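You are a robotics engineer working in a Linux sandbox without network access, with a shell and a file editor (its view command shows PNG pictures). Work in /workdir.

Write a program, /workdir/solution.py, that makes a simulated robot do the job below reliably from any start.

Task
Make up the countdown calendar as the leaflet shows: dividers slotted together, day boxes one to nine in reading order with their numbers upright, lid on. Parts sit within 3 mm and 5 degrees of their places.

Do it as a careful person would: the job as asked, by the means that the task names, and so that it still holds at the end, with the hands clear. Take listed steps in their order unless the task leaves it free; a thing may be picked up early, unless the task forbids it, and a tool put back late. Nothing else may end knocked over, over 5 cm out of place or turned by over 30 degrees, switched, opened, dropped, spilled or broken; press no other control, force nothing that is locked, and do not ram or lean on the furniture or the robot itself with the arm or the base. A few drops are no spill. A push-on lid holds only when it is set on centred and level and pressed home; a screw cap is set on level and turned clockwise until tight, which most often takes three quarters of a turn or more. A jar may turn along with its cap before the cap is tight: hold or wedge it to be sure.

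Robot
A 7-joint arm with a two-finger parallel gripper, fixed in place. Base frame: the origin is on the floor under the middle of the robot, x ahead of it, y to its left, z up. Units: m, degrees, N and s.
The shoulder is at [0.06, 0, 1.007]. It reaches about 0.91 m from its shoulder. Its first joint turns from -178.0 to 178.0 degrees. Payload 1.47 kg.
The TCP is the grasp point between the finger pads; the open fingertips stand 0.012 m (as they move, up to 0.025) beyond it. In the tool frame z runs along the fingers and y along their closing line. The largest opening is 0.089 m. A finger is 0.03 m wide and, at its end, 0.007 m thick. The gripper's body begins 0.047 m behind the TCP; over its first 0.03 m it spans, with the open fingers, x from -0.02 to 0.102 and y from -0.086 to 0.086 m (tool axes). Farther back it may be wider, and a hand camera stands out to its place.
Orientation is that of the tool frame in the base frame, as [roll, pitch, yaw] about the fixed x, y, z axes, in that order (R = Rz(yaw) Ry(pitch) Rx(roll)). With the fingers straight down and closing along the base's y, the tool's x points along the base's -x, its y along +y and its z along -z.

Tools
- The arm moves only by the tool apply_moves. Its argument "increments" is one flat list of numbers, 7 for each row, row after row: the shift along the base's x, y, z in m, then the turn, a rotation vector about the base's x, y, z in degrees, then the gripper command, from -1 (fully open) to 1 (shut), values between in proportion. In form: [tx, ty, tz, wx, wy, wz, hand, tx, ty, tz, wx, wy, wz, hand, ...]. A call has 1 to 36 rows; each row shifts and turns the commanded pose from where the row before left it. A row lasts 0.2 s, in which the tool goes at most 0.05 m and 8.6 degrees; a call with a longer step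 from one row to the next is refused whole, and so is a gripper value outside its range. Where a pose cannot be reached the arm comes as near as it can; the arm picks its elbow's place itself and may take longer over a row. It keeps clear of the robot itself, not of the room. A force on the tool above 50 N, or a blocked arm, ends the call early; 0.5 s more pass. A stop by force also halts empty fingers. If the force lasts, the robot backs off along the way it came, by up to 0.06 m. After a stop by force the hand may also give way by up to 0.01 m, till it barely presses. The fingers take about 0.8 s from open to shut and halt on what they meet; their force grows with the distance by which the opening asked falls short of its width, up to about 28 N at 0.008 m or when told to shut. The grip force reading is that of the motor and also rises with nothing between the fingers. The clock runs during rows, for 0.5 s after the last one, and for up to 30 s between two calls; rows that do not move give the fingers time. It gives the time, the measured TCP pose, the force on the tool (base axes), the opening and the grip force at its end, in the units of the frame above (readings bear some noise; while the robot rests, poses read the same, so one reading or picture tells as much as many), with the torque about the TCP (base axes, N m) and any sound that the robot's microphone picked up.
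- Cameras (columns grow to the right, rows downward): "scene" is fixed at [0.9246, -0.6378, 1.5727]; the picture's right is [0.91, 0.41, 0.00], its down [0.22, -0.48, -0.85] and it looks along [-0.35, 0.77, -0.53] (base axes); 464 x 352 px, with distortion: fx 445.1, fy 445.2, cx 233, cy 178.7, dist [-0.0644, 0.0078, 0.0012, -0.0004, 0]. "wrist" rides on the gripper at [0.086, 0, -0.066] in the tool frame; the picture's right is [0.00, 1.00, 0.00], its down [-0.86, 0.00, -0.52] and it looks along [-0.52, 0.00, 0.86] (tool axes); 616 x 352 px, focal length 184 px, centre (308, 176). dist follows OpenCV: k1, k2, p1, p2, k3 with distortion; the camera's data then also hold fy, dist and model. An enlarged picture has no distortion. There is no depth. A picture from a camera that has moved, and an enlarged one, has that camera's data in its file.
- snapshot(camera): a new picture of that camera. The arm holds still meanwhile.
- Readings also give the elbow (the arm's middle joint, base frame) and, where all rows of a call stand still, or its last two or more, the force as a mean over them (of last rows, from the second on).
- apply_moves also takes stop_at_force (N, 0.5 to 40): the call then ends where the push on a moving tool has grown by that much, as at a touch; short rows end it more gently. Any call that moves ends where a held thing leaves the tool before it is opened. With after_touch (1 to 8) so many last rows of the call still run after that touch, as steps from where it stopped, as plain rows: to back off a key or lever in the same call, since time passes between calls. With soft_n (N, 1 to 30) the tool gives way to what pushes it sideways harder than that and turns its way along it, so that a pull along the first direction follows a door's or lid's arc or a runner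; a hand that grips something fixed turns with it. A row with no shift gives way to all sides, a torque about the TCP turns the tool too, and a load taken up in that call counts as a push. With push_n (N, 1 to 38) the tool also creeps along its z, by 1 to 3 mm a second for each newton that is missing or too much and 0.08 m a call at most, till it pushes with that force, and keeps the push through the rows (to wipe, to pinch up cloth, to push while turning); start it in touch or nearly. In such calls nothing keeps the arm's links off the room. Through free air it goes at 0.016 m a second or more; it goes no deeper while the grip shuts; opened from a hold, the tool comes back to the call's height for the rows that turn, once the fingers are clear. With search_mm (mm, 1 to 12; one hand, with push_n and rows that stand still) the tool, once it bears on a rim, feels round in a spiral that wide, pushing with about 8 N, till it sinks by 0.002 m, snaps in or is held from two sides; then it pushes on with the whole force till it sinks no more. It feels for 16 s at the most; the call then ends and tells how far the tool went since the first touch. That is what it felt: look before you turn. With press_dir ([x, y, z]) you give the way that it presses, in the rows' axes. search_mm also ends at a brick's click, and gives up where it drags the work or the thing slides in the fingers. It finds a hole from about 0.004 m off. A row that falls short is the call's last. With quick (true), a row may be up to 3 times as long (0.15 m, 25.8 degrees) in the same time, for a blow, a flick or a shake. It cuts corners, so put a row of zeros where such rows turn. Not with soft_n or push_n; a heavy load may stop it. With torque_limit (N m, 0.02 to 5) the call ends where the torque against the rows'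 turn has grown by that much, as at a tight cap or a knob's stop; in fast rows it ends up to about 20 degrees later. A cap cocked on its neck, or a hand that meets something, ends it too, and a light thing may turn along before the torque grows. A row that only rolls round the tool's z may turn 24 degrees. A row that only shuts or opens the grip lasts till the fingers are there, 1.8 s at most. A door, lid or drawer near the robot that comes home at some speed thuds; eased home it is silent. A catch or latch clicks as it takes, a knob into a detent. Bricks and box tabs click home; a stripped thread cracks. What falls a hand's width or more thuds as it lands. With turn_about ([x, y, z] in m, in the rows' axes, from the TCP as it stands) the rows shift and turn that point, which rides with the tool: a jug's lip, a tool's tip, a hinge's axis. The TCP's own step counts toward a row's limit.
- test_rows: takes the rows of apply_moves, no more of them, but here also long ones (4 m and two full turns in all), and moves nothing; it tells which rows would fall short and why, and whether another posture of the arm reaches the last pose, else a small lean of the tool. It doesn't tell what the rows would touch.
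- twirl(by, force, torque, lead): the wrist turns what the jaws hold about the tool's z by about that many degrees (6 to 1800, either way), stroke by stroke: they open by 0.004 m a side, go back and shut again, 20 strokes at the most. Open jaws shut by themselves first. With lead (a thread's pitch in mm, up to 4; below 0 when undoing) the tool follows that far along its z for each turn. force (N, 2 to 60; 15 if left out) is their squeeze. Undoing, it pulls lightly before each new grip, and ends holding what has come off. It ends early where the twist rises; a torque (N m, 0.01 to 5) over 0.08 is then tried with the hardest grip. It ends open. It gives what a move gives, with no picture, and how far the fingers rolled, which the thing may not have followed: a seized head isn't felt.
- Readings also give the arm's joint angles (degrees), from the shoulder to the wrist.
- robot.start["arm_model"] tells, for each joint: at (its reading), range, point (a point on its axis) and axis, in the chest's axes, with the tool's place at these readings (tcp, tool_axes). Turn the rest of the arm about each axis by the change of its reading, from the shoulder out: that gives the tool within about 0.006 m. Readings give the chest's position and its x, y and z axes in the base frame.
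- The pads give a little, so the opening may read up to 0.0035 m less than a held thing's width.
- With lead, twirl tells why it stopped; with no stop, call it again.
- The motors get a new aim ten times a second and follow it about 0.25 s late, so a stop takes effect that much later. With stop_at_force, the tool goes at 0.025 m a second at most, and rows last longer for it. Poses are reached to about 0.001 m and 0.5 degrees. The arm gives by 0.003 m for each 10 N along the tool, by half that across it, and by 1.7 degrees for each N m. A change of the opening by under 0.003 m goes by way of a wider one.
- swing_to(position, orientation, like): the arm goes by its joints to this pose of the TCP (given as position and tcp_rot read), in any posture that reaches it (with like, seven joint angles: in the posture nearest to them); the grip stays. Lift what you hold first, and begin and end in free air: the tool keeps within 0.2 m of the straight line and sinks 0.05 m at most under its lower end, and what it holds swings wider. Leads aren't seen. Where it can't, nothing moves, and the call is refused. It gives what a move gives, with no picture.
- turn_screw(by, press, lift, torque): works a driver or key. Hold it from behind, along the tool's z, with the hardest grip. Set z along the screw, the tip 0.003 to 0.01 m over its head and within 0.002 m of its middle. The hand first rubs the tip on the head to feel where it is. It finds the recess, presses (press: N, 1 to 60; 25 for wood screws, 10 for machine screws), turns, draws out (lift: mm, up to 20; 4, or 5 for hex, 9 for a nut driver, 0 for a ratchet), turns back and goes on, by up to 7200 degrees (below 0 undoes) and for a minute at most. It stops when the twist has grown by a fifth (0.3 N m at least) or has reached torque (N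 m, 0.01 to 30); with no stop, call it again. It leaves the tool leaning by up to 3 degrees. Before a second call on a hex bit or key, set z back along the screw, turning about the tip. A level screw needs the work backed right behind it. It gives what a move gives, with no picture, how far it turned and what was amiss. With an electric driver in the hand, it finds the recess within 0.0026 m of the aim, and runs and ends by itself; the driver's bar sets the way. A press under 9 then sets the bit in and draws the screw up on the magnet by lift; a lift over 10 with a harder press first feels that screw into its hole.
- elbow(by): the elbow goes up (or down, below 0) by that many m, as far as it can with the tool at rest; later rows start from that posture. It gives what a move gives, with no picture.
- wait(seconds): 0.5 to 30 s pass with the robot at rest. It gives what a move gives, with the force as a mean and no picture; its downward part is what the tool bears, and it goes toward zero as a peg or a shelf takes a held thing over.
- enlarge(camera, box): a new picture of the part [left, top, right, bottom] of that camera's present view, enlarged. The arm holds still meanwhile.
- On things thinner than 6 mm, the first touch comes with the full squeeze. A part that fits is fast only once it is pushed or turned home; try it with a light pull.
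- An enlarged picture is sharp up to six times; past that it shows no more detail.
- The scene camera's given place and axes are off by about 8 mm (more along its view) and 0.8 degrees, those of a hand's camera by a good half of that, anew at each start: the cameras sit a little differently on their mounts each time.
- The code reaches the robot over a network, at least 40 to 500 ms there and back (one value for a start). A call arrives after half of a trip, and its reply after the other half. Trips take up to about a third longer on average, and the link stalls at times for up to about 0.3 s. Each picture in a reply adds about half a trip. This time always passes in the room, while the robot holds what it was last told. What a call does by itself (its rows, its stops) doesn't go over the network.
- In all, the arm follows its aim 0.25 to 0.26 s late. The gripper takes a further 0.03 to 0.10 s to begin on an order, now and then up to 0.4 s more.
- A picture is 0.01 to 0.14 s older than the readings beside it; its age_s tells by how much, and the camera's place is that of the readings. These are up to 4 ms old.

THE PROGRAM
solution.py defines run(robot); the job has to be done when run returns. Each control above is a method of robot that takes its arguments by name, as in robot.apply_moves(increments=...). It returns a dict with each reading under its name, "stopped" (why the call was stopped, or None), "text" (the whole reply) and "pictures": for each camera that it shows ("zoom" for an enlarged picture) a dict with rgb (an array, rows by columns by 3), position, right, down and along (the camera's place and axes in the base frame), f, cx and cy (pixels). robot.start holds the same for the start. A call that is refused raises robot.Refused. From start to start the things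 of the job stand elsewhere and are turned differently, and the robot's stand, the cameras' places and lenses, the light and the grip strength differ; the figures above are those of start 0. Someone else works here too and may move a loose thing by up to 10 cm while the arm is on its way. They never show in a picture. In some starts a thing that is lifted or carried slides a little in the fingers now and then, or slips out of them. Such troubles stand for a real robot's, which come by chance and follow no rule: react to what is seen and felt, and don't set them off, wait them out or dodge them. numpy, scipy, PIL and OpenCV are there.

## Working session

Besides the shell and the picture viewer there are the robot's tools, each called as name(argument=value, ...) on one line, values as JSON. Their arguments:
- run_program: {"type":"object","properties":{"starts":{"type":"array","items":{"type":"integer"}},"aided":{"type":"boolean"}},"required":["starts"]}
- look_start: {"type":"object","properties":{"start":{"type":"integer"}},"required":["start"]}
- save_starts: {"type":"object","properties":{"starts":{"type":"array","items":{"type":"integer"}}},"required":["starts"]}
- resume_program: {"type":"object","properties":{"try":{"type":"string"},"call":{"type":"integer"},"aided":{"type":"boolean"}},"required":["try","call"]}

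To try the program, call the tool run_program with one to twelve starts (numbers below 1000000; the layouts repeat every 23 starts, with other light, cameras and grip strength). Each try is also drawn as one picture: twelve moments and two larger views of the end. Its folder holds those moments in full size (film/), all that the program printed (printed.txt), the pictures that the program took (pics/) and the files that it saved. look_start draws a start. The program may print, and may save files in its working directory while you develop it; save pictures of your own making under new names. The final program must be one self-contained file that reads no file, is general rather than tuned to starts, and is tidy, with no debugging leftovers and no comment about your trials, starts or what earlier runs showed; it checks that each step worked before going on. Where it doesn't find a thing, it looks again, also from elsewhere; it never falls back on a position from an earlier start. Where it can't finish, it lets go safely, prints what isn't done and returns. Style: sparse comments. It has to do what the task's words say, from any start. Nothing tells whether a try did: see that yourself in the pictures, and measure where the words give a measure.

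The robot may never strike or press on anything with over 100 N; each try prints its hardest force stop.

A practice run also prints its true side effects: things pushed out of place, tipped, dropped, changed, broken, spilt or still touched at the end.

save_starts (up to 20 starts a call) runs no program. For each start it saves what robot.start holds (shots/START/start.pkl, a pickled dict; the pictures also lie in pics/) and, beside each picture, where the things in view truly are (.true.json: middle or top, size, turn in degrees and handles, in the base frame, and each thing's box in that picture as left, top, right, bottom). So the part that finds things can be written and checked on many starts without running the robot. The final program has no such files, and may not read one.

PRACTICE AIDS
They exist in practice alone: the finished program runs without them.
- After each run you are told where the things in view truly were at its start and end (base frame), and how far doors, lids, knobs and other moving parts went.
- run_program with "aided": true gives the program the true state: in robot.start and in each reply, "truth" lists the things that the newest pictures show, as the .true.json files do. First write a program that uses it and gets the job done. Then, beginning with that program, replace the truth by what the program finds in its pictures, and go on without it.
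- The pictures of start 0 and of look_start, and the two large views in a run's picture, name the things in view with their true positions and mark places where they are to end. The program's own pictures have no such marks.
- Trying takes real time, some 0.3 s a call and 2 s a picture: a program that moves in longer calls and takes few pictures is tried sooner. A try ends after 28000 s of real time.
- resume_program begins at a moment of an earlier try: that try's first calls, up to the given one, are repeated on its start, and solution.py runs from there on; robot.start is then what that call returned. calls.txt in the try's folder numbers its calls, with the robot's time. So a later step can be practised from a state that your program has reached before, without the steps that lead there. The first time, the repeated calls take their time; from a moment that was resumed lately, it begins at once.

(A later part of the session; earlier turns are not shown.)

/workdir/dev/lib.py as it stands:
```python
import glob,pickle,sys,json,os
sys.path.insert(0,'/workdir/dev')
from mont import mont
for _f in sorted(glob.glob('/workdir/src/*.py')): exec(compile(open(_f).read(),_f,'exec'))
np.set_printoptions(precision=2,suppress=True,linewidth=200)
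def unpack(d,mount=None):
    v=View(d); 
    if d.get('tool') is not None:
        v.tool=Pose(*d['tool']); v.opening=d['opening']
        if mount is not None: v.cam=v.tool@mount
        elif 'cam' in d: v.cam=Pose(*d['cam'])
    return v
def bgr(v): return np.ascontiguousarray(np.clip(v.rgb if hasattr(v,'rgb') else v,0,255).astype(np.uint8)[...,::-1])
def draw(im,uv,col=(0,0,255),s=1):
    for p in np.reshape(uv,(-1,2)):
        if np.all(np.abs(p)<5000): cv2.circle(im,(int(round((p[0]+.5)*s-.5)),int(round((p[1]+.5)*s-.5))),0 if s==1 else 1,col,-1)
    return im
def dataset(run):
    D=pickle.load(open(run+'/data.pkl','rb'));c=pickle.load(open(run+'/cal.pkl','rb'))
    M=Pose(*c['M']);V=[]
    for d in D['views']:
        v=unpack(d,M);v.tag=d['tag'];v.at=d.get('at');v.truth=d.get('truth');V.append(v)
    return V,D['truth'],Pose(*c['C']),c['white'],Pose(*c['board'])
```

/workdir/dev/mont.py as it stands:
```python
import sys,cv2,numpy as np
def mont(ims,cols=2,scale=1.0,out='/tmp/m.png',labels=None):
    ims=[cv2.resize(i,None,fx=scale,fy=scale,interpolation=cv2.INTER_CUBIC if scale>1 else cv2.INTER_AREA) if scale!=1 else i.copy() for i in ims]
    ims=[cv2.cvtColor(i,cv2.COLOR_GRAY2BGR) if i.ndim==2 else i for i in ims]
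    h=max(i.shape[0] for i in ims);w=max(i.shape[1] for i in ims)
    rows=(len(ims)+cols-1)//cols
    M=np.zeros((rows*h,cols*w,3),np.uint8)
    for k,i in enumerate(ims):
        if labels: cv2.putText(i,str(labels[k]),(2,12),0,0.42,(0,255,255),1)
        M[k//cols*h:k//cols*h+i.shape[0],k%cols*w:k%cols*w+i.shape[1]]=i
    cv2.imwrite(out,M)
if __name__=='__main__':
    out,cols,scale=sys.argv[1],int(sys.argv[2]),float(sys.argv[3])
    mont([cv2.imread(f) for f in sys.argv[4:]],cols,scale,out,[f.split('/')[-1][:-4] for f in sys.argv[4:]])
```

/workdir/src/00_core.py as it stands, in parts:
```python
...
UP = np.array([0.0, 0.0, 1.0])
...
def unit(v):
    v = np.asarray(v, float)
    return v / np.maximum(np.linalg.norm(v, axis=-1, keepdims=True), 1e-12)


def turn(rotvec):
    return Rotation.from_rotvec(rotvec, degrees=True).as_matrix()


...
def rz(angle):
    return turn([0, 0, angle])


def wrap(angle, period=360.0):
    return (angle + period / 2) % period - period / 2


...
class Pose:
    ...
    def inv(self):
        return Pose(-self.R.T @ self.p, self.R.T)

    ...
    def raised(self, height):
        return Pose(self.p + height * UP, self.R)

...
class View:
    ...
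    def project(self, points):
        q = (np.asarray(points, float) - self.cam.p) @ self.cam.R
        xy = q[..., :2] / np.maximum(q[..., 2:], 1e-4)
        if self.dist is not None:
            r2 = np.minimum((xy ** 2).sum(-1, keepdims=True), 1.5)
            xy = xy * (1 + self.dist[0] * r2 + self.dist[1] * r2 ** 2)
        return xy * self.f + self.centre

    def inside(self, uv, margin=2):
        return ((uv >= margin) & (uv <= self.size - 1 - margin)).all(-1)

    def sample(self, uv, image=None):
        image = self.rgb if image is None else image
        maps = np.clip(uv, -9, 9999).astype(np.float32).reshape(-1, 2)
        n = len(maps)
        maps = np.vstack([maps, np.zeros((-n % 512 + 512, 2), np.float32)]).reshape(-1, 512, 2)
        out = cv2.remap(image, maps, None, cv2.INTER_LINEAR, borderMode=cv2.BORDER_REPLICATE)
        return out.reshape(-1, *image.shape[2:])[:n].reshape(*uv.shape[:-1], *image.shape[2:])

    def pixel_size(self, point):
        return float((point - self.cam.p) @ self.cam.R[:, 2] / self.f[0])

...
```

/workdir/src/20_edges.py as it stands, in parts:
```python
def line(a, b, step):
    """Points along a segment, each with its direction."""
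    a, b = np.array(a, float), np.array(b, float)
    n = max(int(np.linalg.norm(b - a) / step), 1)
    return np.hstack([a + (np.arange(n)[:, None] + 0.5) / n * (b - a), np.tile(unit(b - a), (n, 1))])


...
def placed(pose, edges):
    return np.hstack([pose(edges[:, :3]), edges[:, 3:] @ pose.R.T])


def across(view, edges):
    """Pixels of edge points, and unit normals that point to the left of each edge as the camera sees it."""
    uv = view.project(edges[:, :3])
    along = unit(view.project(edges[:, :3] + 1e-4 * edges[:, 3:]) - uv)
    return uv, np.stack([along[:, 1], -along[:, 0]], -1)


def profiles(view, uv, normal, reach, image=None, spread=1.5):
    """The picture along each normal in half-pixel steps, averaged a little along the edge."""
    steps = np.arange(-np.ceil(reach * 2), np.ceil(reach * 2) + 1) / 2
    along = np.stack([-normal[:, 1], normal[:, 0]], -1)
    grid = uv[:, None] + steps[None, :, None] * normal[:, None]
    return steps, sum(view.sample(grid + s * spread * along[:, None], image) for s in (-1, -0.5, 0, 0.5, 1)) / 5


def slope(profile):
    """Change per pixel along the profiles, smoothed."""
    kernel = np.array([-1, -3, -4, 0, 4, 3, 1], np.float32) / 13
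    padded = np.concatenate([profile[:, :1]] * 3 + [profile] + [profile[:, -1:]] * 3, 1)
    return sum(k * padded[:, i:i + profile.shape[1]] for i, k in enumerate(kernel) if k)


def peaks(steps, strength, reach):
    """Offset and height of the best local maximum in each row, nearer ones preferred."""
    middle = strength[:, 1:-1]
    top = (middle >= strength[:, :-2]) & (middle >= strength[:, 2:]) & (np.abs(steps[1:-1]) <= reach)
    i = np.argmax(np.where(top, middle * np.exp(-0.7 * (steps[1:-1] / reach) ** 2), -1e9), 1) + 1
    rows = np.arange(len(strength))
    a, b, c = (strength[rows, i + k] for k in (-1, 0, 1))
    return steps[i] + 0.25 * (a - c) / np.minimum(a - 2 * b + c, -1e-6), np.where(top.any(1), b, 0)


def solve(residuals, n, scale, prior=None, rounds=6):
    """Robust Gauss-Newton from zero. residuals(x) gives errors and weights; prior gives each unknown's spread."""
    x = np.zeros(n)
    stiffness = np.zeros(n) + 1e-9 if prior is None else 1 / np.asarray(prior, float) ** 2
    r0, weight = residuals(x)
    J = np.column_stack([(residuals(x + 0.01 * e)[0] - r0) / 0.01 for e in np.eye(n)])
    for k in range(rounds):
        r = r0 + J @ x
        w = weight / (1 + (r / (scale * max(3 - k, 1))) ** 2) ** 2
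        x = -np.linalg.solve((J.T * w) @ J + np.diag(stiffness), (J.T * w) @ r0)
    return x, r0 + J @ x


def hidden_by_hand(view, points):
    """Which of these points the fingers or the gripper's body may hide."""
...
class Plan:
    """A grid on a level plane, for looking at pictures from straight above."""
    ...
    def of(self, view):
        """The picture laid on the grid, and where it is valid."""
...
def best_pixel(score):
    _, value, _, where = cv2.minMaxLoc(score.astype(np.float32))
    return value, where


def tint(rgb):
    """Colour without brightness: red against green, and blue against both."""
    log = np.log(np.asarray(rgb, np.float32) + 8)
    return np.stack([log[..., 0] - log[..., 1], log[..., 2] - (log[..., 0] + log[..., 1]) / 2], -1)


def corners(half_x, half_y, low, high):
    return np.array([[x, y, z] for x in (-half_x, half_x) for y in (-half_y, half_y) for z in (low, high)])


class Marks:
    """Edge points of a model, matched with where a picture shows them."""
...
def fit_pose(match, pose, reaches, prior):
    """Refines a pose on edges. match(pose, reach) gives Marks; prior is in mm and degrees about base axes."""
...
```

```bash
cd /workdir; cat > src/40_box.py <<'EOF'


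# A box's frame lies in the middle of its top, with the number toward -y, upright as seen from there.
BOX_HALF, BOX_HEIGHT, KNOB_RADIUS, KNOB_HEIGHT = 0.0229, 0.030, 0.0068, 0.0145
BOX_TINTS = {1: (1.06, -0.63), 2: (0.0, 0.04), 3: (-0.66, 0.05), 4: (0.17, -1.17), 5: (-0.56, 0.72),
             6: (0.32, -0.04), 7: (-1.09, 0.59), 8: (0.53, -1.18), 9: (0.36, 0.48)}
BOX_TOLERANCE = {1: 0.28, 2: 0.12, 3: 0.20, 4: 0.22, 5: 0.25, 6: 0.14, 7: 0.28, 8: 0.24, 9: 0.25}
DARK_INK = (2, 4, 6)


class Paint:
    """Tells how much a colour is like that of one day box."""

    def __init__(self, number, white):
        self.number, self.tint, self.tolerance = number, white + BOX_TINTS[number], BOX_TOLERANCE[number]

    def __call__(self, rgb):
        rgb = np.asarray(rgb, np.float32)
        level = rgb.max(-1, keepdims=True)
        shade = np.exp([self.tint[0] / 2, -self.tint[0] / 2, self.tint[1]])
        shade = shade / shade.max()
        # Very bright light clips the strongest channel, and dim light dulls the colour.
        glare = np.clip(rgb[..., np.argsort(shade)[1], None] / np.sort(shade)[1], 255, 400)
        expected = np.where(level > 248, np.minimum(shade * glare, 255), shade * (level + 8) - 8)
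        expected = np.maximum(expected, 8 * shade)
        distance = np.linalg.norm(tint(rgb) - tint(expected), axis=-1)
        return (1 / (1 + (distance / self.tolerance) ** 4) * np.clip(level[..., 0] / 12 - 0.7, 0, 1)).astype(np.float32)


def ring(step, inner, outer):
    n = int(outer / step) + 1
    radius = np.hypot(*np.mgrid[-n:n + 1, -n:n + 1]) * step
    kernel = ((radius >= inner) & (radius <= outer)).astype(np.float32)
    return kernel / kernel.sum()


def spot_box(views, paint, plan, count=3):
    """The likeliest places of a box on this grid, best first, each with its score."""
    total, weight = 0.0, 1e-6
    for view in views:
        image, valid = plan.of(view)
        like = paint(image) * valid
        cover = cv2.filter2D(valid.astype(np.float32), -1, ring(plan.step, 0, 0.022))
        body = cv2.filter2D(like, -1, ring(plan.step, 0.008, 0.021)) / np.maximum(cover, 0.6)
        around = cv2.filter2D(like, -1, ring(plan.step, 0.040, 0.052))
        w = np.clip(cover * 2 - 1, 0, 1) * unit(view.cam.p - plan.points)[..., 2] ** 6
        total, weight = total + w * (body - 1.5 * around), weight + w
    score = (total / (weight + 0.01)).astype(np.float32)
    found = []
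    for _ in range(count):
        value, where = best_pixel(score)
        found.append((value, plan.point(*where)))
        cv2.circle(score, where, int(0.04 / plan.step), -1, -1)
    return found


def box_outline(eye):
    """Edges of a box seen from this point: its outline, the creases within, and the knob's outline.

    The paint lies to the left of each edge."""
    vertex = corners(BOX_HALF, BOX_HALF, -BOX_HEIGHT, 0)
    faces = [(1, 5, 7, 3), (0, 2, 6, 4), (0, 4, 5, 1), (4, 6, 7, 5), (6, 2, 3, 7), (2, 0, 1, 3)]
    facing = [unit(np.cross(vertex[b] - vertex[a], vertex[c] - vertex[b])) @ unit(eye - vertex[a])
              for a, b, c, _ in faces]
    sides = {(face[i], face[(i + 1) % 4]): k for face, k in zip(faces, facing) for i in range(4)}
    outline, creases = [], [np.zeros((0, 6))]
    for (a, b), k in sides.items():
        inset = 0.002 * unit(vertex[b] - vertex[a])
        if k > 0 >= sides[b, a]:
            outline.append(line(vertex[a] + inset, vertex[b] - inset, 0.0017))
        elif a < b and min(k, sides[b, a]) > 0.12:
            creases.append(line(vertex[a] + inset, vertex[b] - inset, 0.0025))
    angle = np.radians(np.arange(0, 360, 12))
    out = np.column_stack([np.cos(angle), np.sin(angle), 0 * angle])
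    height = np.where(out @ eye > KNOB_RADIUS, 0, KNOB_HEIGHT)
    knob = np.hstack([KNOB_RADIUS * out + height[:, None] * UP, np.cross(out, UP)])
    return np.vstack(outline), np.vstack(creases), knob if facing[0] > 0.5 else knob[:0]


def behind_knob(eye, points):
    axis = np.linspace(0, KNOB_HEIGHT, 6)[:, None] * UP - eye
    rays = unit(points - eye)
    miss = np.linalg.norm(np.cross(rays[:, None], axis[None]), axis=-1).min(1)
    return (miss < KNOB_RADIUS + 0.0015) & (eye[2] > -0.01)


def box_marks(view, box, reach, paint, hidden=None, knob=True):
    eye = box.inv()(view.cam.p)
    parts = box_outline(eye)
    model = np.vstack(parts)
    kind = np.repeat([0, 1, 2], [len(part) for part in parts])
    edges = placed(box, model)
    uv, normal = across(view, edges)
    ok = view.inside(uv, 3) & ~hidden_by_hand(view, edges[:, :3])
    ok &= np.where(kind == 2, knob, ~behind_knob(eye, model[:, :3]))
    if hidden is not None:
        ok &= ~hidden(edges[:, :3])
    model, kind, uv, normal = model[ok], kind[ok], uv[ok], normal[ok]
    if not ok.any():
        return Marks(view, model[:, :3], uv, normal, np.zeros(0))
    size = view.pixel_size(box.p)
    pixels = max(reach / size, 1.2)
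    steps, profile = profiles(view, uv, normal, pixels + 4, spread=max(1.5, 0.0005 / size))
    contrast = np.linalg.norm(slope(profile), axis=-1) / np.sqrt(profile.mean(-1) + 20)
    like = np.pad(paint(profile), ((0, 0), (6, 6)), mode="edge")
    left, right = like[:, 12:], like[:, :-12]
    fits = np.where(kind[:, None] == 1, np.minimum(left, right) * 0.8, left * (1.15 - right))
    fits = cv2.blur(fits, (7, 1))
    offset, height = peaks(steps, contrast, pixels, fits)
    weight = np.clip(height / 0.25, 0, 1) * np.where(kind == 1, 0.5, 1)
    return Marks(view, model[:, :3], uv + offset[:, None] * normal, normal, weight)


def fit_box(views, box, paint, prior=(4, 4, 3, 6, 6, 6), reaches=(0.004, 0.0025, 0.0015, 0.001, 0.0007), **options):
    return fit_pose(lambda pose, reach: [box_marks(v, pose, reach, paint, **options) for v in views], box, reaches, prior)


def find_box(view, paint, near, spread, **options):
    """An upright or leaning box close to a point on its top. Returns its pose but for quarter turns, and the support."""
    plan = Plan(Pose(near), spread + 0.04, spread + 0.04, 0.001)
    image, valid = plan.of(view)
    like = (paint(image) - 0.4) * valid
    found = []
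    for angle in range(0, 90, 5):
        turned, point = plan.turned(like.astype(np.float32), angle)
        inner = cv2.blur(turned, (45, 45)) * 45 ** 2
        outer = cv2.blur(turned, (57, 57)) * 57 ** 2 - inner
        score = inner - 0.7 * outer - 2 * cv2.blur(turned, (13, 13)) * 13 ** 2
        value, where = best_pixel(score[30:-30, 30:-30])
        found.append((value, angle, point(where[0] + 30, where[1] + 30)))
    _, angle, middle = max(found, key=lambda f: f[0])
    fits = []
    for lean in [np.zeros(3)] + [13 * rz(a)[:, 0] for a in range(0, 360, 60)]:
        fits.append(fit_box([view], Pose(middle, turn(lean) @ rz(angle)), paint, **options))
    return max(fits, key=lambda fit: fit[1])


def digit_patch(view, box, paint):
    """The ink where the number should be, as seen from the box's front."""
    x, y = np.meshgrid(np.linspace(-0.0055, 0.0055, 27), np.linspace(-0.0085, -0.0225, 36))
    points = np.column_stack([x.ravel(), y.ravel(), 0 * x.ravel()])
    light = np.log(view.sample(view.project(box(points))).mean(-1) + 10).reshape(x.shape)
    ink = light * (-1 if paint.number in DARK_INK else 1)
    seen = ~behind_knob(box.inv()(view.cam.p), points) & ~hidden_by_hand(view, box(points))
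    return ink, seen.reshape(x.shape)
EOF
python3 - <<'EOF'
s=open('/workdir/src/20_edges.py').read()
a=s.index("def peaks"); b=s.index("def solve")
s=s[:a]+'''def peaks(steps, strength, reach, fits=1.0):
    """Offset and worth of the best local maximum in each row; nearer ones and those that fit are preferred."""
    middle = strength[:, 1:-1]
    worth = (strength * fits)[:, 1:-1]
    top = (middle >= strength[:, :-2]) & (middle >= strength[:, 2:]) & (np.abs(steps[1:-1]) <= reach)
    i = np.argmax(np.where(top, worth * np.exp(-0.7 * (steps[1:-1] / reach) ** 2), -1e9), 1)
    rows = np.arange(len(strength))
    a, b, c = (strength[rows, i + k] for k in (0, 1, 2))
    offset = steps[i + 1] + np.clip(0.25 * (a - c) / np.minimum(a - 2 * b + c, -1e-6), -0.5, 0.5)
    return offset, np.where(top.any(1), worth[rows, i], 0)


'''+s[b:]
open('/workdir/src/20_edges.py','w').write(s)
EOF
cat > dev/t_box.py <<'EOF'
from lib import *
import time
ims=[];lab=[];E=[];PATCH={}
for run in sys.argv[1:]:
    V,T,C,w,B=dataset(run)
    S=[v for v in V if v.tag=='survey']
    plan=Plan(B.raised(0.02),0.52,0.30,0.0025)
    boxes=np.array([t['centre'] for t in T if t['name']=='day box'])
    row=[]
    for n in range(1,10):
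        paint=Paint(n,w); f=spot_box(S,paint,plan)
        d=[np.linalg.norm((boxes-p)[:,:2],axis=1).min() for _,p in f]
        row.append(f'{n}:{f[0][0]:.2f}/{f[1][0]:.2f} {d[0]*1e3:.0f}')
        near=[v for v in V if v.tag=='box' and np.linalg.norm((v.at-f[0][1])[:2])<0.03]
        if not near: continue
        v=near[0]; t=[t for t in v.truth if np.allclose(t['centre'],v.at)][0]
        t0=time.time(); P,sup=find_box(v,paint,f[0][1]+0.01*UP,0.02)
        e=(P([0,0,-0.0075])-v.at)*1e3
        q=round(wrap(t['yaw']-P.yaw)/90); P=P@Pose(R=rz(90*q))
        E.append([*e,wrap(P.yaw-t['yaw']),P.tilt-t['tilt'],sup,t['tilt'],n,time.time()-t0])
        PATCH.setdefault(n,[]).append(digit_patch(v,P,paint))
        if sup<0.7 or abs(e).max()>1.5 or abs(P.tilt-t['tilt'])>2:
            m=box_marks(v,P,0.0007,paint); im=draw(bgr(v),v.project(P(m.points)))
            c=v.project(P.p).astype(int); ims.append(im[max(c[1]-110,0):c[1]+110,max(c[0]-110,0):c[0]+110]); lab.append(f'{run[14:]} {n} {sup:.2f} {P.tilt:.0f}/{t["tilt"]}'); print(lab[-1],np.array(E[-1]))
    print(run[9:],' '.join(row))
E=np.array(E);print(len(E),'mean',E.mean(0),'\nstd',E.std(0),'\nmin',E.min(0),'\nflat',E[E[:,6]==0].mean(0),E[E[:,6]==0].std(0))
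pickle.dump(PATCH,open('/tmp/patch.pkl','wb'))
if ims: mont(ims[:16],8,1,labels=lab)
EOF
python3 dev/t_box.py runs/010_*
```

```text
1 5 0.82 18/13 [-0.54  0.91 -0.16  0.31  4.92  0.82 13.    5.    0.45]
1 6 0.84 3/0 [0.59 0.01 0.85 0.41 2.98 0.84 0.   6.   0.49]
1 9 0.78 1/0 [ 1.66 -0.13 -1.61 -0.06  1.34  0.78  0.    9.    0.53]
start1 1:0.79/0.24 11 2:0.84/0.83 13 3:0.69/0.04 15 4:0.72/0.09 2 5:0.83/0.04 12 6:0.78/0.07 2 7:0.71/0.05 16 8:0.69/0.12 7 9:0.82/0.06 3
11 1 0.69 16/14 [-1.74 -0.99 -2.23  0.41  2.04  0.69 14.    1.    0.53]
11 2 0.78 8/0 [0.26 1.11 5.08 0.2  8.16 0.78 0.   2.   0.47]
11 3 0.72 11/0 [ 1.03 -0.91 -1.99 -0.78 10.59  0.72  0.    3.    0.58]
11 5 0.74 2/0 [-1.25  0.58 -0.57 -0.25  2.17  0.74  0.    5.    0.95]
11 7 0.74 9/0 [ 0.93 -0.58 -2.75  0.1   8.93  0.74  0.    7.    0.46]
start11 1:0.81/0.03 9 2:0.86/0.41 5 3:0.67/0.07 9 4:0.78/0.11 3 5:0.70/0.06 9 6:0.81/0.03 3 7:0.73/0.03 11 8:0.62/0.13 7 9:0.75/0.02 16
12 1 0.85 3/0 [-0.68 -0.32 -0.13  0.27  2.6   0.85  0.    1.    0.64]
12 2 0.83 4/0 [-0.01 -0.01  1.63 -0.35  3.77  0.83  0.    2.    0.54]
12 3 0.82 1/0 [-1.04 -0.7  -2.91  0.28  0.86  0.82  0.    3.    0.86]
12 4 0.88 3/0 [-0.38 -0.29  0.39  0.05  3.38  0.88  0.    4.    0.71]
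12 5 0.83 4/0 [ 0.08 -0.49 -1.14 -0.84  4.5   0.83  0.    5.    0.61]
12 6 0.85 9/9 [-0.76  0.04 -1.8  -0.17  0.4   0.85  9.    6.    0.93]
12 7 0.78 7/0 [ 1.85 -1.54 -4.24  0.09  7.28  0.78  0.    7.    0.48]
12 9 0.86 5/0 [ 0.24 -1.12 -1.52 -0.18  4.74  0.86  0.    9.    0.5 ]
start12 1:0.73/0.02 3 2:0.81/0.51 9 3:0.57/0.07 6 4:0.72/0.12 6 5:0.73/0.11 4 6:0.74/0.49 4 7:0.79/0.03 15 8:0.66/0.14 10 9:0.83/0.02 2
15 1 0.85 1/0 [-0.06 -1.73 -1.18  0.51  1.01  0.85  0.    1.    0.64]
15 3 0.78 2/0 [-0.13 -1.55 -2.47  0.41  1.89  0.78  0.    3.    0.57]
15 7 0.80 4/0 [ 0.88 -1.47 -2.7   0.43  3.78  0.8   0.    7.    0.46]
15 8 0.80 2/0 [-0.7  -0.58  0.01  0.48  2.29  0.8   0.    8.    0.55]
15 9 0.75 2/0 [ 1.04 -0.6  -1.91  0.37  2.2   0.75  0.    9.    0.66]
start15 1:0.74/0.02 4 2:0.85/0.78 12 3:0.55/0.09 2 4:0.82/0.06 6 5:0.73/0.05 7 6:0.89/0.10 4 7:0.74/0.16 17 8:0.69/0.19 7 9:0.77/0.14 6
17 2 0.93 4/0 [ 0.21  0.66  1.29 -0.53  4.37  0.93  0.    2.    0.57]
17 3 0.85 6/0 [-0.71 -0.5   0.07 -0.26  6.26  0.85  0.    3.    0.46]
17 4 0.87 12/12 [ 0.3  -0.46 -1.84 -0.76 -0.3   0.87 12.    4.    0.57]
17 5 0.84 2/0 [ 0.1   0.77 -1.66  0.39  1.74  0.84  0.    5.    0.48]
17 6 0.81 15/16 [-1.2   0.67 -3.79  0.46 -0.69  0.81 16.    6.    0.57]
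17 7 0.85 1/0 [ 0.41 -0.79 -2.28  0.62  0.71  0.85  0.    7.    0.49]
17 8 0.91 9/0 [-0.87 -1.34 -1.34  1.11  8.69  0.91  0.    8.    0.5 ]
17 9 0.72 9/9 [-0.57  0.67 -1.51  0.71  0.41  0.72  9.    9.    0.53]
start17 1:0.73/0.03 9 2:0.82/0.67 6 3:0.68/0.04 13 4:0.75/0.10 13 5:0.76/0.09 11 6:0.69/0.05 5 7:0.76/0.04 1 8:0.66/0.16 5 9:0.80/0.02 13
3 3 0.79 2/0 [-0.02 -0.87 -1.74 -0.01  1.79  0.79  0.    3.    0.49]
3 4 0.81 2/0 [ 0.13 -0.29 -0.22 -0.19  2.1   0.81  0.    4.    0.55]
3 5 0.83 4/0 [ 0.1  -0.51 -0.69  0.73  4.07  0.83  0.    5.    0.78]
3 7 0.91 5/0 [-0.72 -0.13 -1.56 -0.31  5.39  0.91  0.    7.    0.46]
3 8 0.77 5/11 [ 1.23 -0.93  1.09 -0.72 -5.73  0.77 11.    8.    0.46]
3 9 0.76 8/8 [-0.68  0.14 -1.61  0.48  0.14  0.76  8.    9.    0.52]
start3 1:0.73/0.05 3 2:0.82/0.73 6 3:0.69/0.21 1 4:0.79/0.09 3 5:0.68/0.12 6 6:0.93/0.82 3 7:0.67/0.24 4 8:0.67/0.14 13 9:0.80/0.10 13
6 3 0.80 1/0 [-0.1   0.16 -3.17  0.6   0.86  0.8   0.    3.    0.43]
6 5 0.83 1/0 [-0.11  0.32 -2.22 -0.04  1.21  0.83  0.    5.    0.68]
6 6 0.80 8/11 [ 0.45 -0.13 -0.97  0.31 -3.39  0.8  11.    6.    1.2 ]
6 7 0.83 6/0 [-0.15 -0.24 -1.65  0.24  5.65  0.83  0.    7.    0.76]
6 8 0.88 7/0 [-0.32 -0.63 -1.14 -0.21  7.11  0.88  0.    8.    0.54]
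6 9 0.82 2/0 [-0.43 -0.99 -3.2  -0.29  1.91  0.82  0.    9.    0.67]
start6 1:0.74/0.08 3 2:0.56/0.54 109 3:0.61/0.33 5 4:0.74/0.10 6 5:0.75/0.29 4 6:0.65/0.45 11 7:0.75/0.30 14 8:0.39/0.37 15 9:0.81/0.12 3
8 1 0.84 2/0 [-0.07 -0.09  0.26 -0.37  2.29  0.84  0.    1.    0.52]
8 2 0.88 6/0 [-0.74 -0.3   0.12  1.    5.89  0.88  0.    2.    0.49]
8 3 0.82 8/12 [-0.28  0.03 -0.02  0.98 -3.6   0.82 12.    3.    0.51]
8 4 0.77 3/0 [-0.17  0.68  0.32  0.41  2.75  0.77  0.    4.    0.46]
8 5 0.78 2/0 [-1.78  0.03 -1.2   0.11  1.67  0.78  0.    5.    0.5 ]
8 6 0.81 2/0 [-0.55  0.08  1.3  -0.45  2.47  0.81  0.    6.    0.8 ]
8 7 0.72 7/0 [ 1.03 -1.35 -1.49 -0.24  6.98  0.72  0.    7.    0.75]
start8 1:0.73/0.02 5 2:0.86/0.65 2 3:0.72/0.07 15 4:0.33/0.08 7 5:0.69/0.06 7 6:0.67/0.05 4 7:0.65/0.04 3 8:0.30/0.07 5 9:0.77/0.04 11
71 mean [-0.15 -0.23 -0.92  0.13  2.37  0.81  2.44  5.04  0.57] 
std [0.72 0.68 1.4  0.47 2.76 0.05 4.8  2.58 0.14] 
min [-1.78 -1.73 -4.24 -0.84 -5.73  0.69  0.    1.    0.42] 
flat [-0.1  -0.3  -0.88  0.11  3.02  0.82  0.    5.16  0.56] [0.7  0.69 1.46 0.42 2.46 0.05 0.   2.55 0.12]
```

```bash
cd /workdir; ls; ls runs src dev; cat src/00_core.py src/10_arm.py
```

```text
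dev
pics
runs
shots
solution.py
src
start0
dev:
ba.py
calib2.pkl
collect1.py
collect2.py
geo.py
lib.py
mont.py
t_box.py
t_case.py

runs:
002_start1
004_start0
005_start0
006_start0
007_start2
008_start2
009_start0
009_start2
009_start4
010_start1
010_start11
010_start12
010_start15
010_start17
010_start3
010_start6
010_start8

src:
00_core.py
10_arm.py
20_edges.py
30_case.py
40_box.py
"""Countdown calendar: slot the dividers into the case, fill it with the day boxes, put the lid on."""
import cv2
import numpy as np
from scipy.spatial.transform import Rotation

UP = np.array([0.0, 0.0, 1.0])
DOWN = np.diag([-1.0, 1.0, -1.0])


class Trouble(Exception):
    pass


def unit(v):
    v = np.asarray(v, float)
    return v / np.maximum(np.linalg.norm(v, axis=-1, keepdims=True), 1e-12)


def turn(rotvec):
    return Rotation.from_rotvec(rotvec, degrees=True).as_matrix()


def rotvec(R):
    return Rotation.from_matrix(R).as_rotvec(degrees=True)


def rz(angle):
    return turn([0, 0, angle])


def wrap(angle, period=360.0):
    return (angle + period / 2) % period - period / 2


def heading(v):
    return np.degrees(np.arctan2(v[1], v[0]))


def flat(v):
    return np.array([v[0], v[1], 0.0])


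def lean_of(axis):
    """The rotation vector that takes the vertical to this axis."""
    side = np.cross(UP, axis)
    return unit(side) * np.degrees(np.arctan2(np.linalg.norm(side), axis[2]))


class Pose:
    def __init__(self, p=(0, 0, 0), R=np.eye(3)):
        self.p, self.R = np.array(p, float), np.array(R, float)

    def __call__(self, points):
        return np.asarray(points, float) @ self.R.T + self.p

    def __matmul__(self, other):
        return Pose(self(other.p), self.R @ other.R)

    def inv(self):
        return Pose(-self.R.T @ self.p, self.R.T)

    def moved(self, shift=(0, 0, 0), spin=(0, 0, 0)):
        return Pose(self.p + shift, turn(spin) @ self.R)

    def raised(self, height):
        return Pose(self.p + height * UP, self.R)

    @property
    def tilt(self):
        return np.degrees(np.arccos(np.clip(self.R[2, 2], -1, 1)))

    @property
    def yaw(self):
        return heading((turn(-lean_of(self.R[:, 2])) @ self.R)[:, 0])


def hand_pose(p, yaw, lean=(0, 0, 0)):
    """Fingers down, the camera looking along yaw, then the whole hand leant over."""
    return Pose(p, turn(lean) @ rz(yaw) @ DOWN)


def hand_angles(pose):
    lean = lean_of(-pose.R[:, 2])
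    return heading((turn(-lean) @ pose.R @ DOWN)[:, 0]), lean


class View:
    """A picture and the pose of the camera that took it."""

    def __init__(self, picture, tool=None):
        self.rgb = np.asarray(picture["rgb"]).astype(np.float32)
        self.size = np.array(self.rgb.shape[1::-1])
        self.f = np.array([picture["f"], picture.get("fy", picture["f"])])
        self.centre = np.array([picture["cx"], picture["cy"]]) - 0.5
        self.dist = picture.get("dist")
        axes = np.column_stack([picture[k] for k in ("right", "down", "along")])
        self.told = Pose(picture["position"], Rotation.from_matrix(axes).as_matrix())
        self.cam, self.tool = self.told, tool

    def project(self, points):
        q = (np.asarray(points, float) - self.cam.p) @ self.cam.R
        xy = q[..., :2] / np.maximum(q[..., 2:], 1e-4)
        if self.dist is not None:
            r2 = np.minimum((xy ** 2).sum(-1, keepdims=True), 1.5)
            xy = xy * (1 + self.dist[0] * r2 + self.dist[1] * r2 ** 2)
        return xy * self.f + self.centre

    def inside(self, uv, margin=2):
        return ((uv >= margin) & (uv <= self.size - 1 - margin)).all(-1)

    def sample(self, uv, image=None):
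        image = self.rgb if image is None else image
        maps = np.clip(uv, -9, 9999).astype(np.float32).reshape(-1, 2)
        n = len(maps)
        maps = np.vstack([maps, np.zeros((-n % 512 + 512, 2), np.float32)]).reshape(-1, 512, 2)
        out = cv2.remap(image, maps, None, cv2.INTER_LINEAR, borderMode=cv2.BORDER_REPLICATE)
        return out.reshape(-1, *image.shape[2:])[:n].reshape(*uv.shape[:-1], *image.shape[2:])

    def pixel_size(self, point):
        return float((point - self.cam.p) @ self.cam.R[:, 2] / self.f[0])

    def on_plane(self, uv, z):
        uv = np.asarray(uv, float)
        rays = np.concatenate([(uv - self.centre) / self.f, np.ones((*uv.shape[:-1], 1))], -1) @ self.cam.R.T
        return self.cam.p + rays * ((z - self.cam.p[2]) / rays[..., 2:])


FULL_OPENING = 0.089
SHUT = 1.0


def grip_for(opening):
    return float(np.clip(1 - 2 * opening / FULL_OPENING, -1, 1))


class Arm:
    """Keeps the commanded pose and turns pose goals into rows."""
    UPPER_ARM, FOREARM, FOREARM_SKEW, WRIST_BACK, WRIST_SIDE = 0.2977, 0.3511, 0.2225, 0.247, 0.076
    STRETCH, ROLL_LIMIT = 0.641, 158.0

    def __init__(self, robot):
        self.robot = robot
        model = robot.start["arm_model"]
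        self.shoulder = np.array(robot.start["chest position"]) + model["point"][1]
        self.take(robot.start)
        self.aim = self.pose
        self.grip = grip_for(self.opening)
        self.offset = np.zeros(3)
        told = View(robot.start["pictures"]["wrist"]).told
        self.told_mount = self.pose.inv() @ told
        self.mount = self.told_mount
        self.wide = robot.start["pictures"]["wrist"]

    def take(self, reading):
        self.reading = reading
        self.pose = Pose(reading["position"], Rotation.from_euler("xyz", reading["tcp_rot"], degrees=True).as_matrix())
        self.opening = reading["opening"]
        self.stopped = reading["stopped"]
        return reading

    def posture(self, pose):
        """With the elbow up: the distance from shoulder to wrist, the wrist's bend and the last joint's angle."""
        z = pose.R[:, 2]
        flange = pose.p - self.WRIST_BACK * z - self.shoulder
        forearm = unit(flat(flange)) - 0.5 * UP
        for _ in range(4):
            side = unit(forearm - (forearm @ z) * z)
            wrist = flange - self.WRIST_SIDE * side
            stretch = np.linalg.norm(wrist)
            cosine = (self.FOREARM ** 2 + stretch ** 2 - self.UPPER_ARM ** 2) / (2 * self.FOREARM * stretch)
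            pitch = np.arcsin(wrist[2] / stretch) - np.arccos(min(cosine, 1)) - self.FOREARM_SKEW
            forearm = unit(flat(wrist)) * np.cos(pitch) + UP * np.sin(pitch)
        return stretch, np.degrees(np.arccos(forearm @ z)), -heading(pose.R.T @ side)

    def roll(self, pose):
        return self.posture(pose)[2]

    def reaches(self, pose):
        stretch, bend, roll = self.posture(pose)
        return 0.27 <= stretch <= self.STRETCH and bend >= 22 and abs(roll) <= self.ROLL_LIMIT

    def outward(self, point):
        return unit(flat(point - self.shoulder))

    def vantage(self, point, distance, rolls=range(-150, 151, 30)):
        """A pose within reach from which the hand camera sees the point from above."""
        out = self.outward(point)
        now = self.roll(self.aim)
        options = []
        for roll in rolls:
            for lean in (0, 10, 20, 30, 40):
                R = hand_pose(point, heading(out) - 180 - roll, -lean * np.cross(UP, out)).R
                for forward, sideways in ((12, 0), (2, 0), (22, 0), (12, -20), (12, 20)):
                    ray = R @ unit([-np.tan(np.radians(forward)), np.tan(np.radians(sideways)), 1])
                    slant = np.degrees(np.arccos(-ray[2]))
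                    cost = abs(slant - 12) + 0.3 * lean + 0.05 * abs(roll - now) + 0.2 * abs(sideways)
                    options.append((cost, Pose(point - distance * ray - R @ self.mount.p, R)))
        for _, pose in sorted(options, key=lambda option: option[0]):
            if self.reaches(pose):
                return pose
        raise Trouble("no viewpoint within reach")

    def between(self, a, b, speed, spin):
        """Poses from a to b, turning the way that the last joint allows."""
        (yaw_a, lean_a), (yaw_b, lean_b) = hand_angles(a), hand_angles(b)
        swing = wrap(heading(b.p - self.shoulder) - heading(a.p - self.shoulder))
        rough = swing - (self.roll(b) - self.roll(a))
        change = rough + wrap(yaw_b - yaw_a - rough)
        n = int(np.ceil(max(np.linalg.norm(b.p - a.p) / speed,
                            (abs(change) + np.linalg.norm(lean_b - lean_a)) / spin, 1e-3)))
        return [hand_pose(a.p + t * (b.p - a.p), yaw_a + t * change, lean_a + t * (lean_b - lean_a))
                for t in np.arange(1, n + 1) / n]

    def move(self, *goals, speed=0.045, spin=8.0, grip=None, rest=0, **options):
        """Goes through the goals; returns False if the move was stopped on its way."""
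        if grip is not None:
            self.grip = grip
        poses = [self.aim]
        for goal in goals:
            poses += self.between(poses[-1], goal, speed, spin)
        poses += [poses[-1]] * rest
        rows = [[*(b.p - a.p), *rotvec(b.R @ a.R.T), self.grip] for a, b in zip(poses, poses[1:])]
        for i in range(0, len(rows), 36):
            self.take(self.robot.apply_moves(increments=[float(x) for row in rows[i:i + 36] for x in row], **options))
            self.aim = poses[min(i + 36, len(rows))]
            if self.stopped:
                self.aim = self.pose
                return False
        return True

    def set_grip(self, grip):
        self.move(grip=grip, rest=1)

    def view(self, picture):
        view = View(picture)
        view.tool = Pose(self.pose.p, view.told.R @ self.told_mount.R.T)
        view.cam = view.tool @ self.mount
        view.opening = self.opening
        return view

    def look(self, points=None, margin=6):
        """A picture of the hand camera, enlarged round the points if there are any."""
        if points is not None:
            frame = View(self.wide)
            frame.cam = self.pose @ self.mount
            uv = frame.project(points)
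            low, high = np.clip(uv.min(0) - margin, 0, frame.size), np.clip(uv.max(0) + margin, 0, frame.size)
            scale = max(((high - low) / frame.size).max(), 1 / 6)
            if scale < 0.85:
                half = frame.size * scale / 2
                middle = np.clip((low + high) / 2, half, frame.size - half)
                box = [int(round(x)) for x in (*(middle - half), *(middle + half))]
                return self.view(self.robot.enlarge(camera="wrist", box=box)["pictures"]["zoom"])
        return self.view(self.robot.snapshot(camera="wrist")["pictures"]["wrist"])
```

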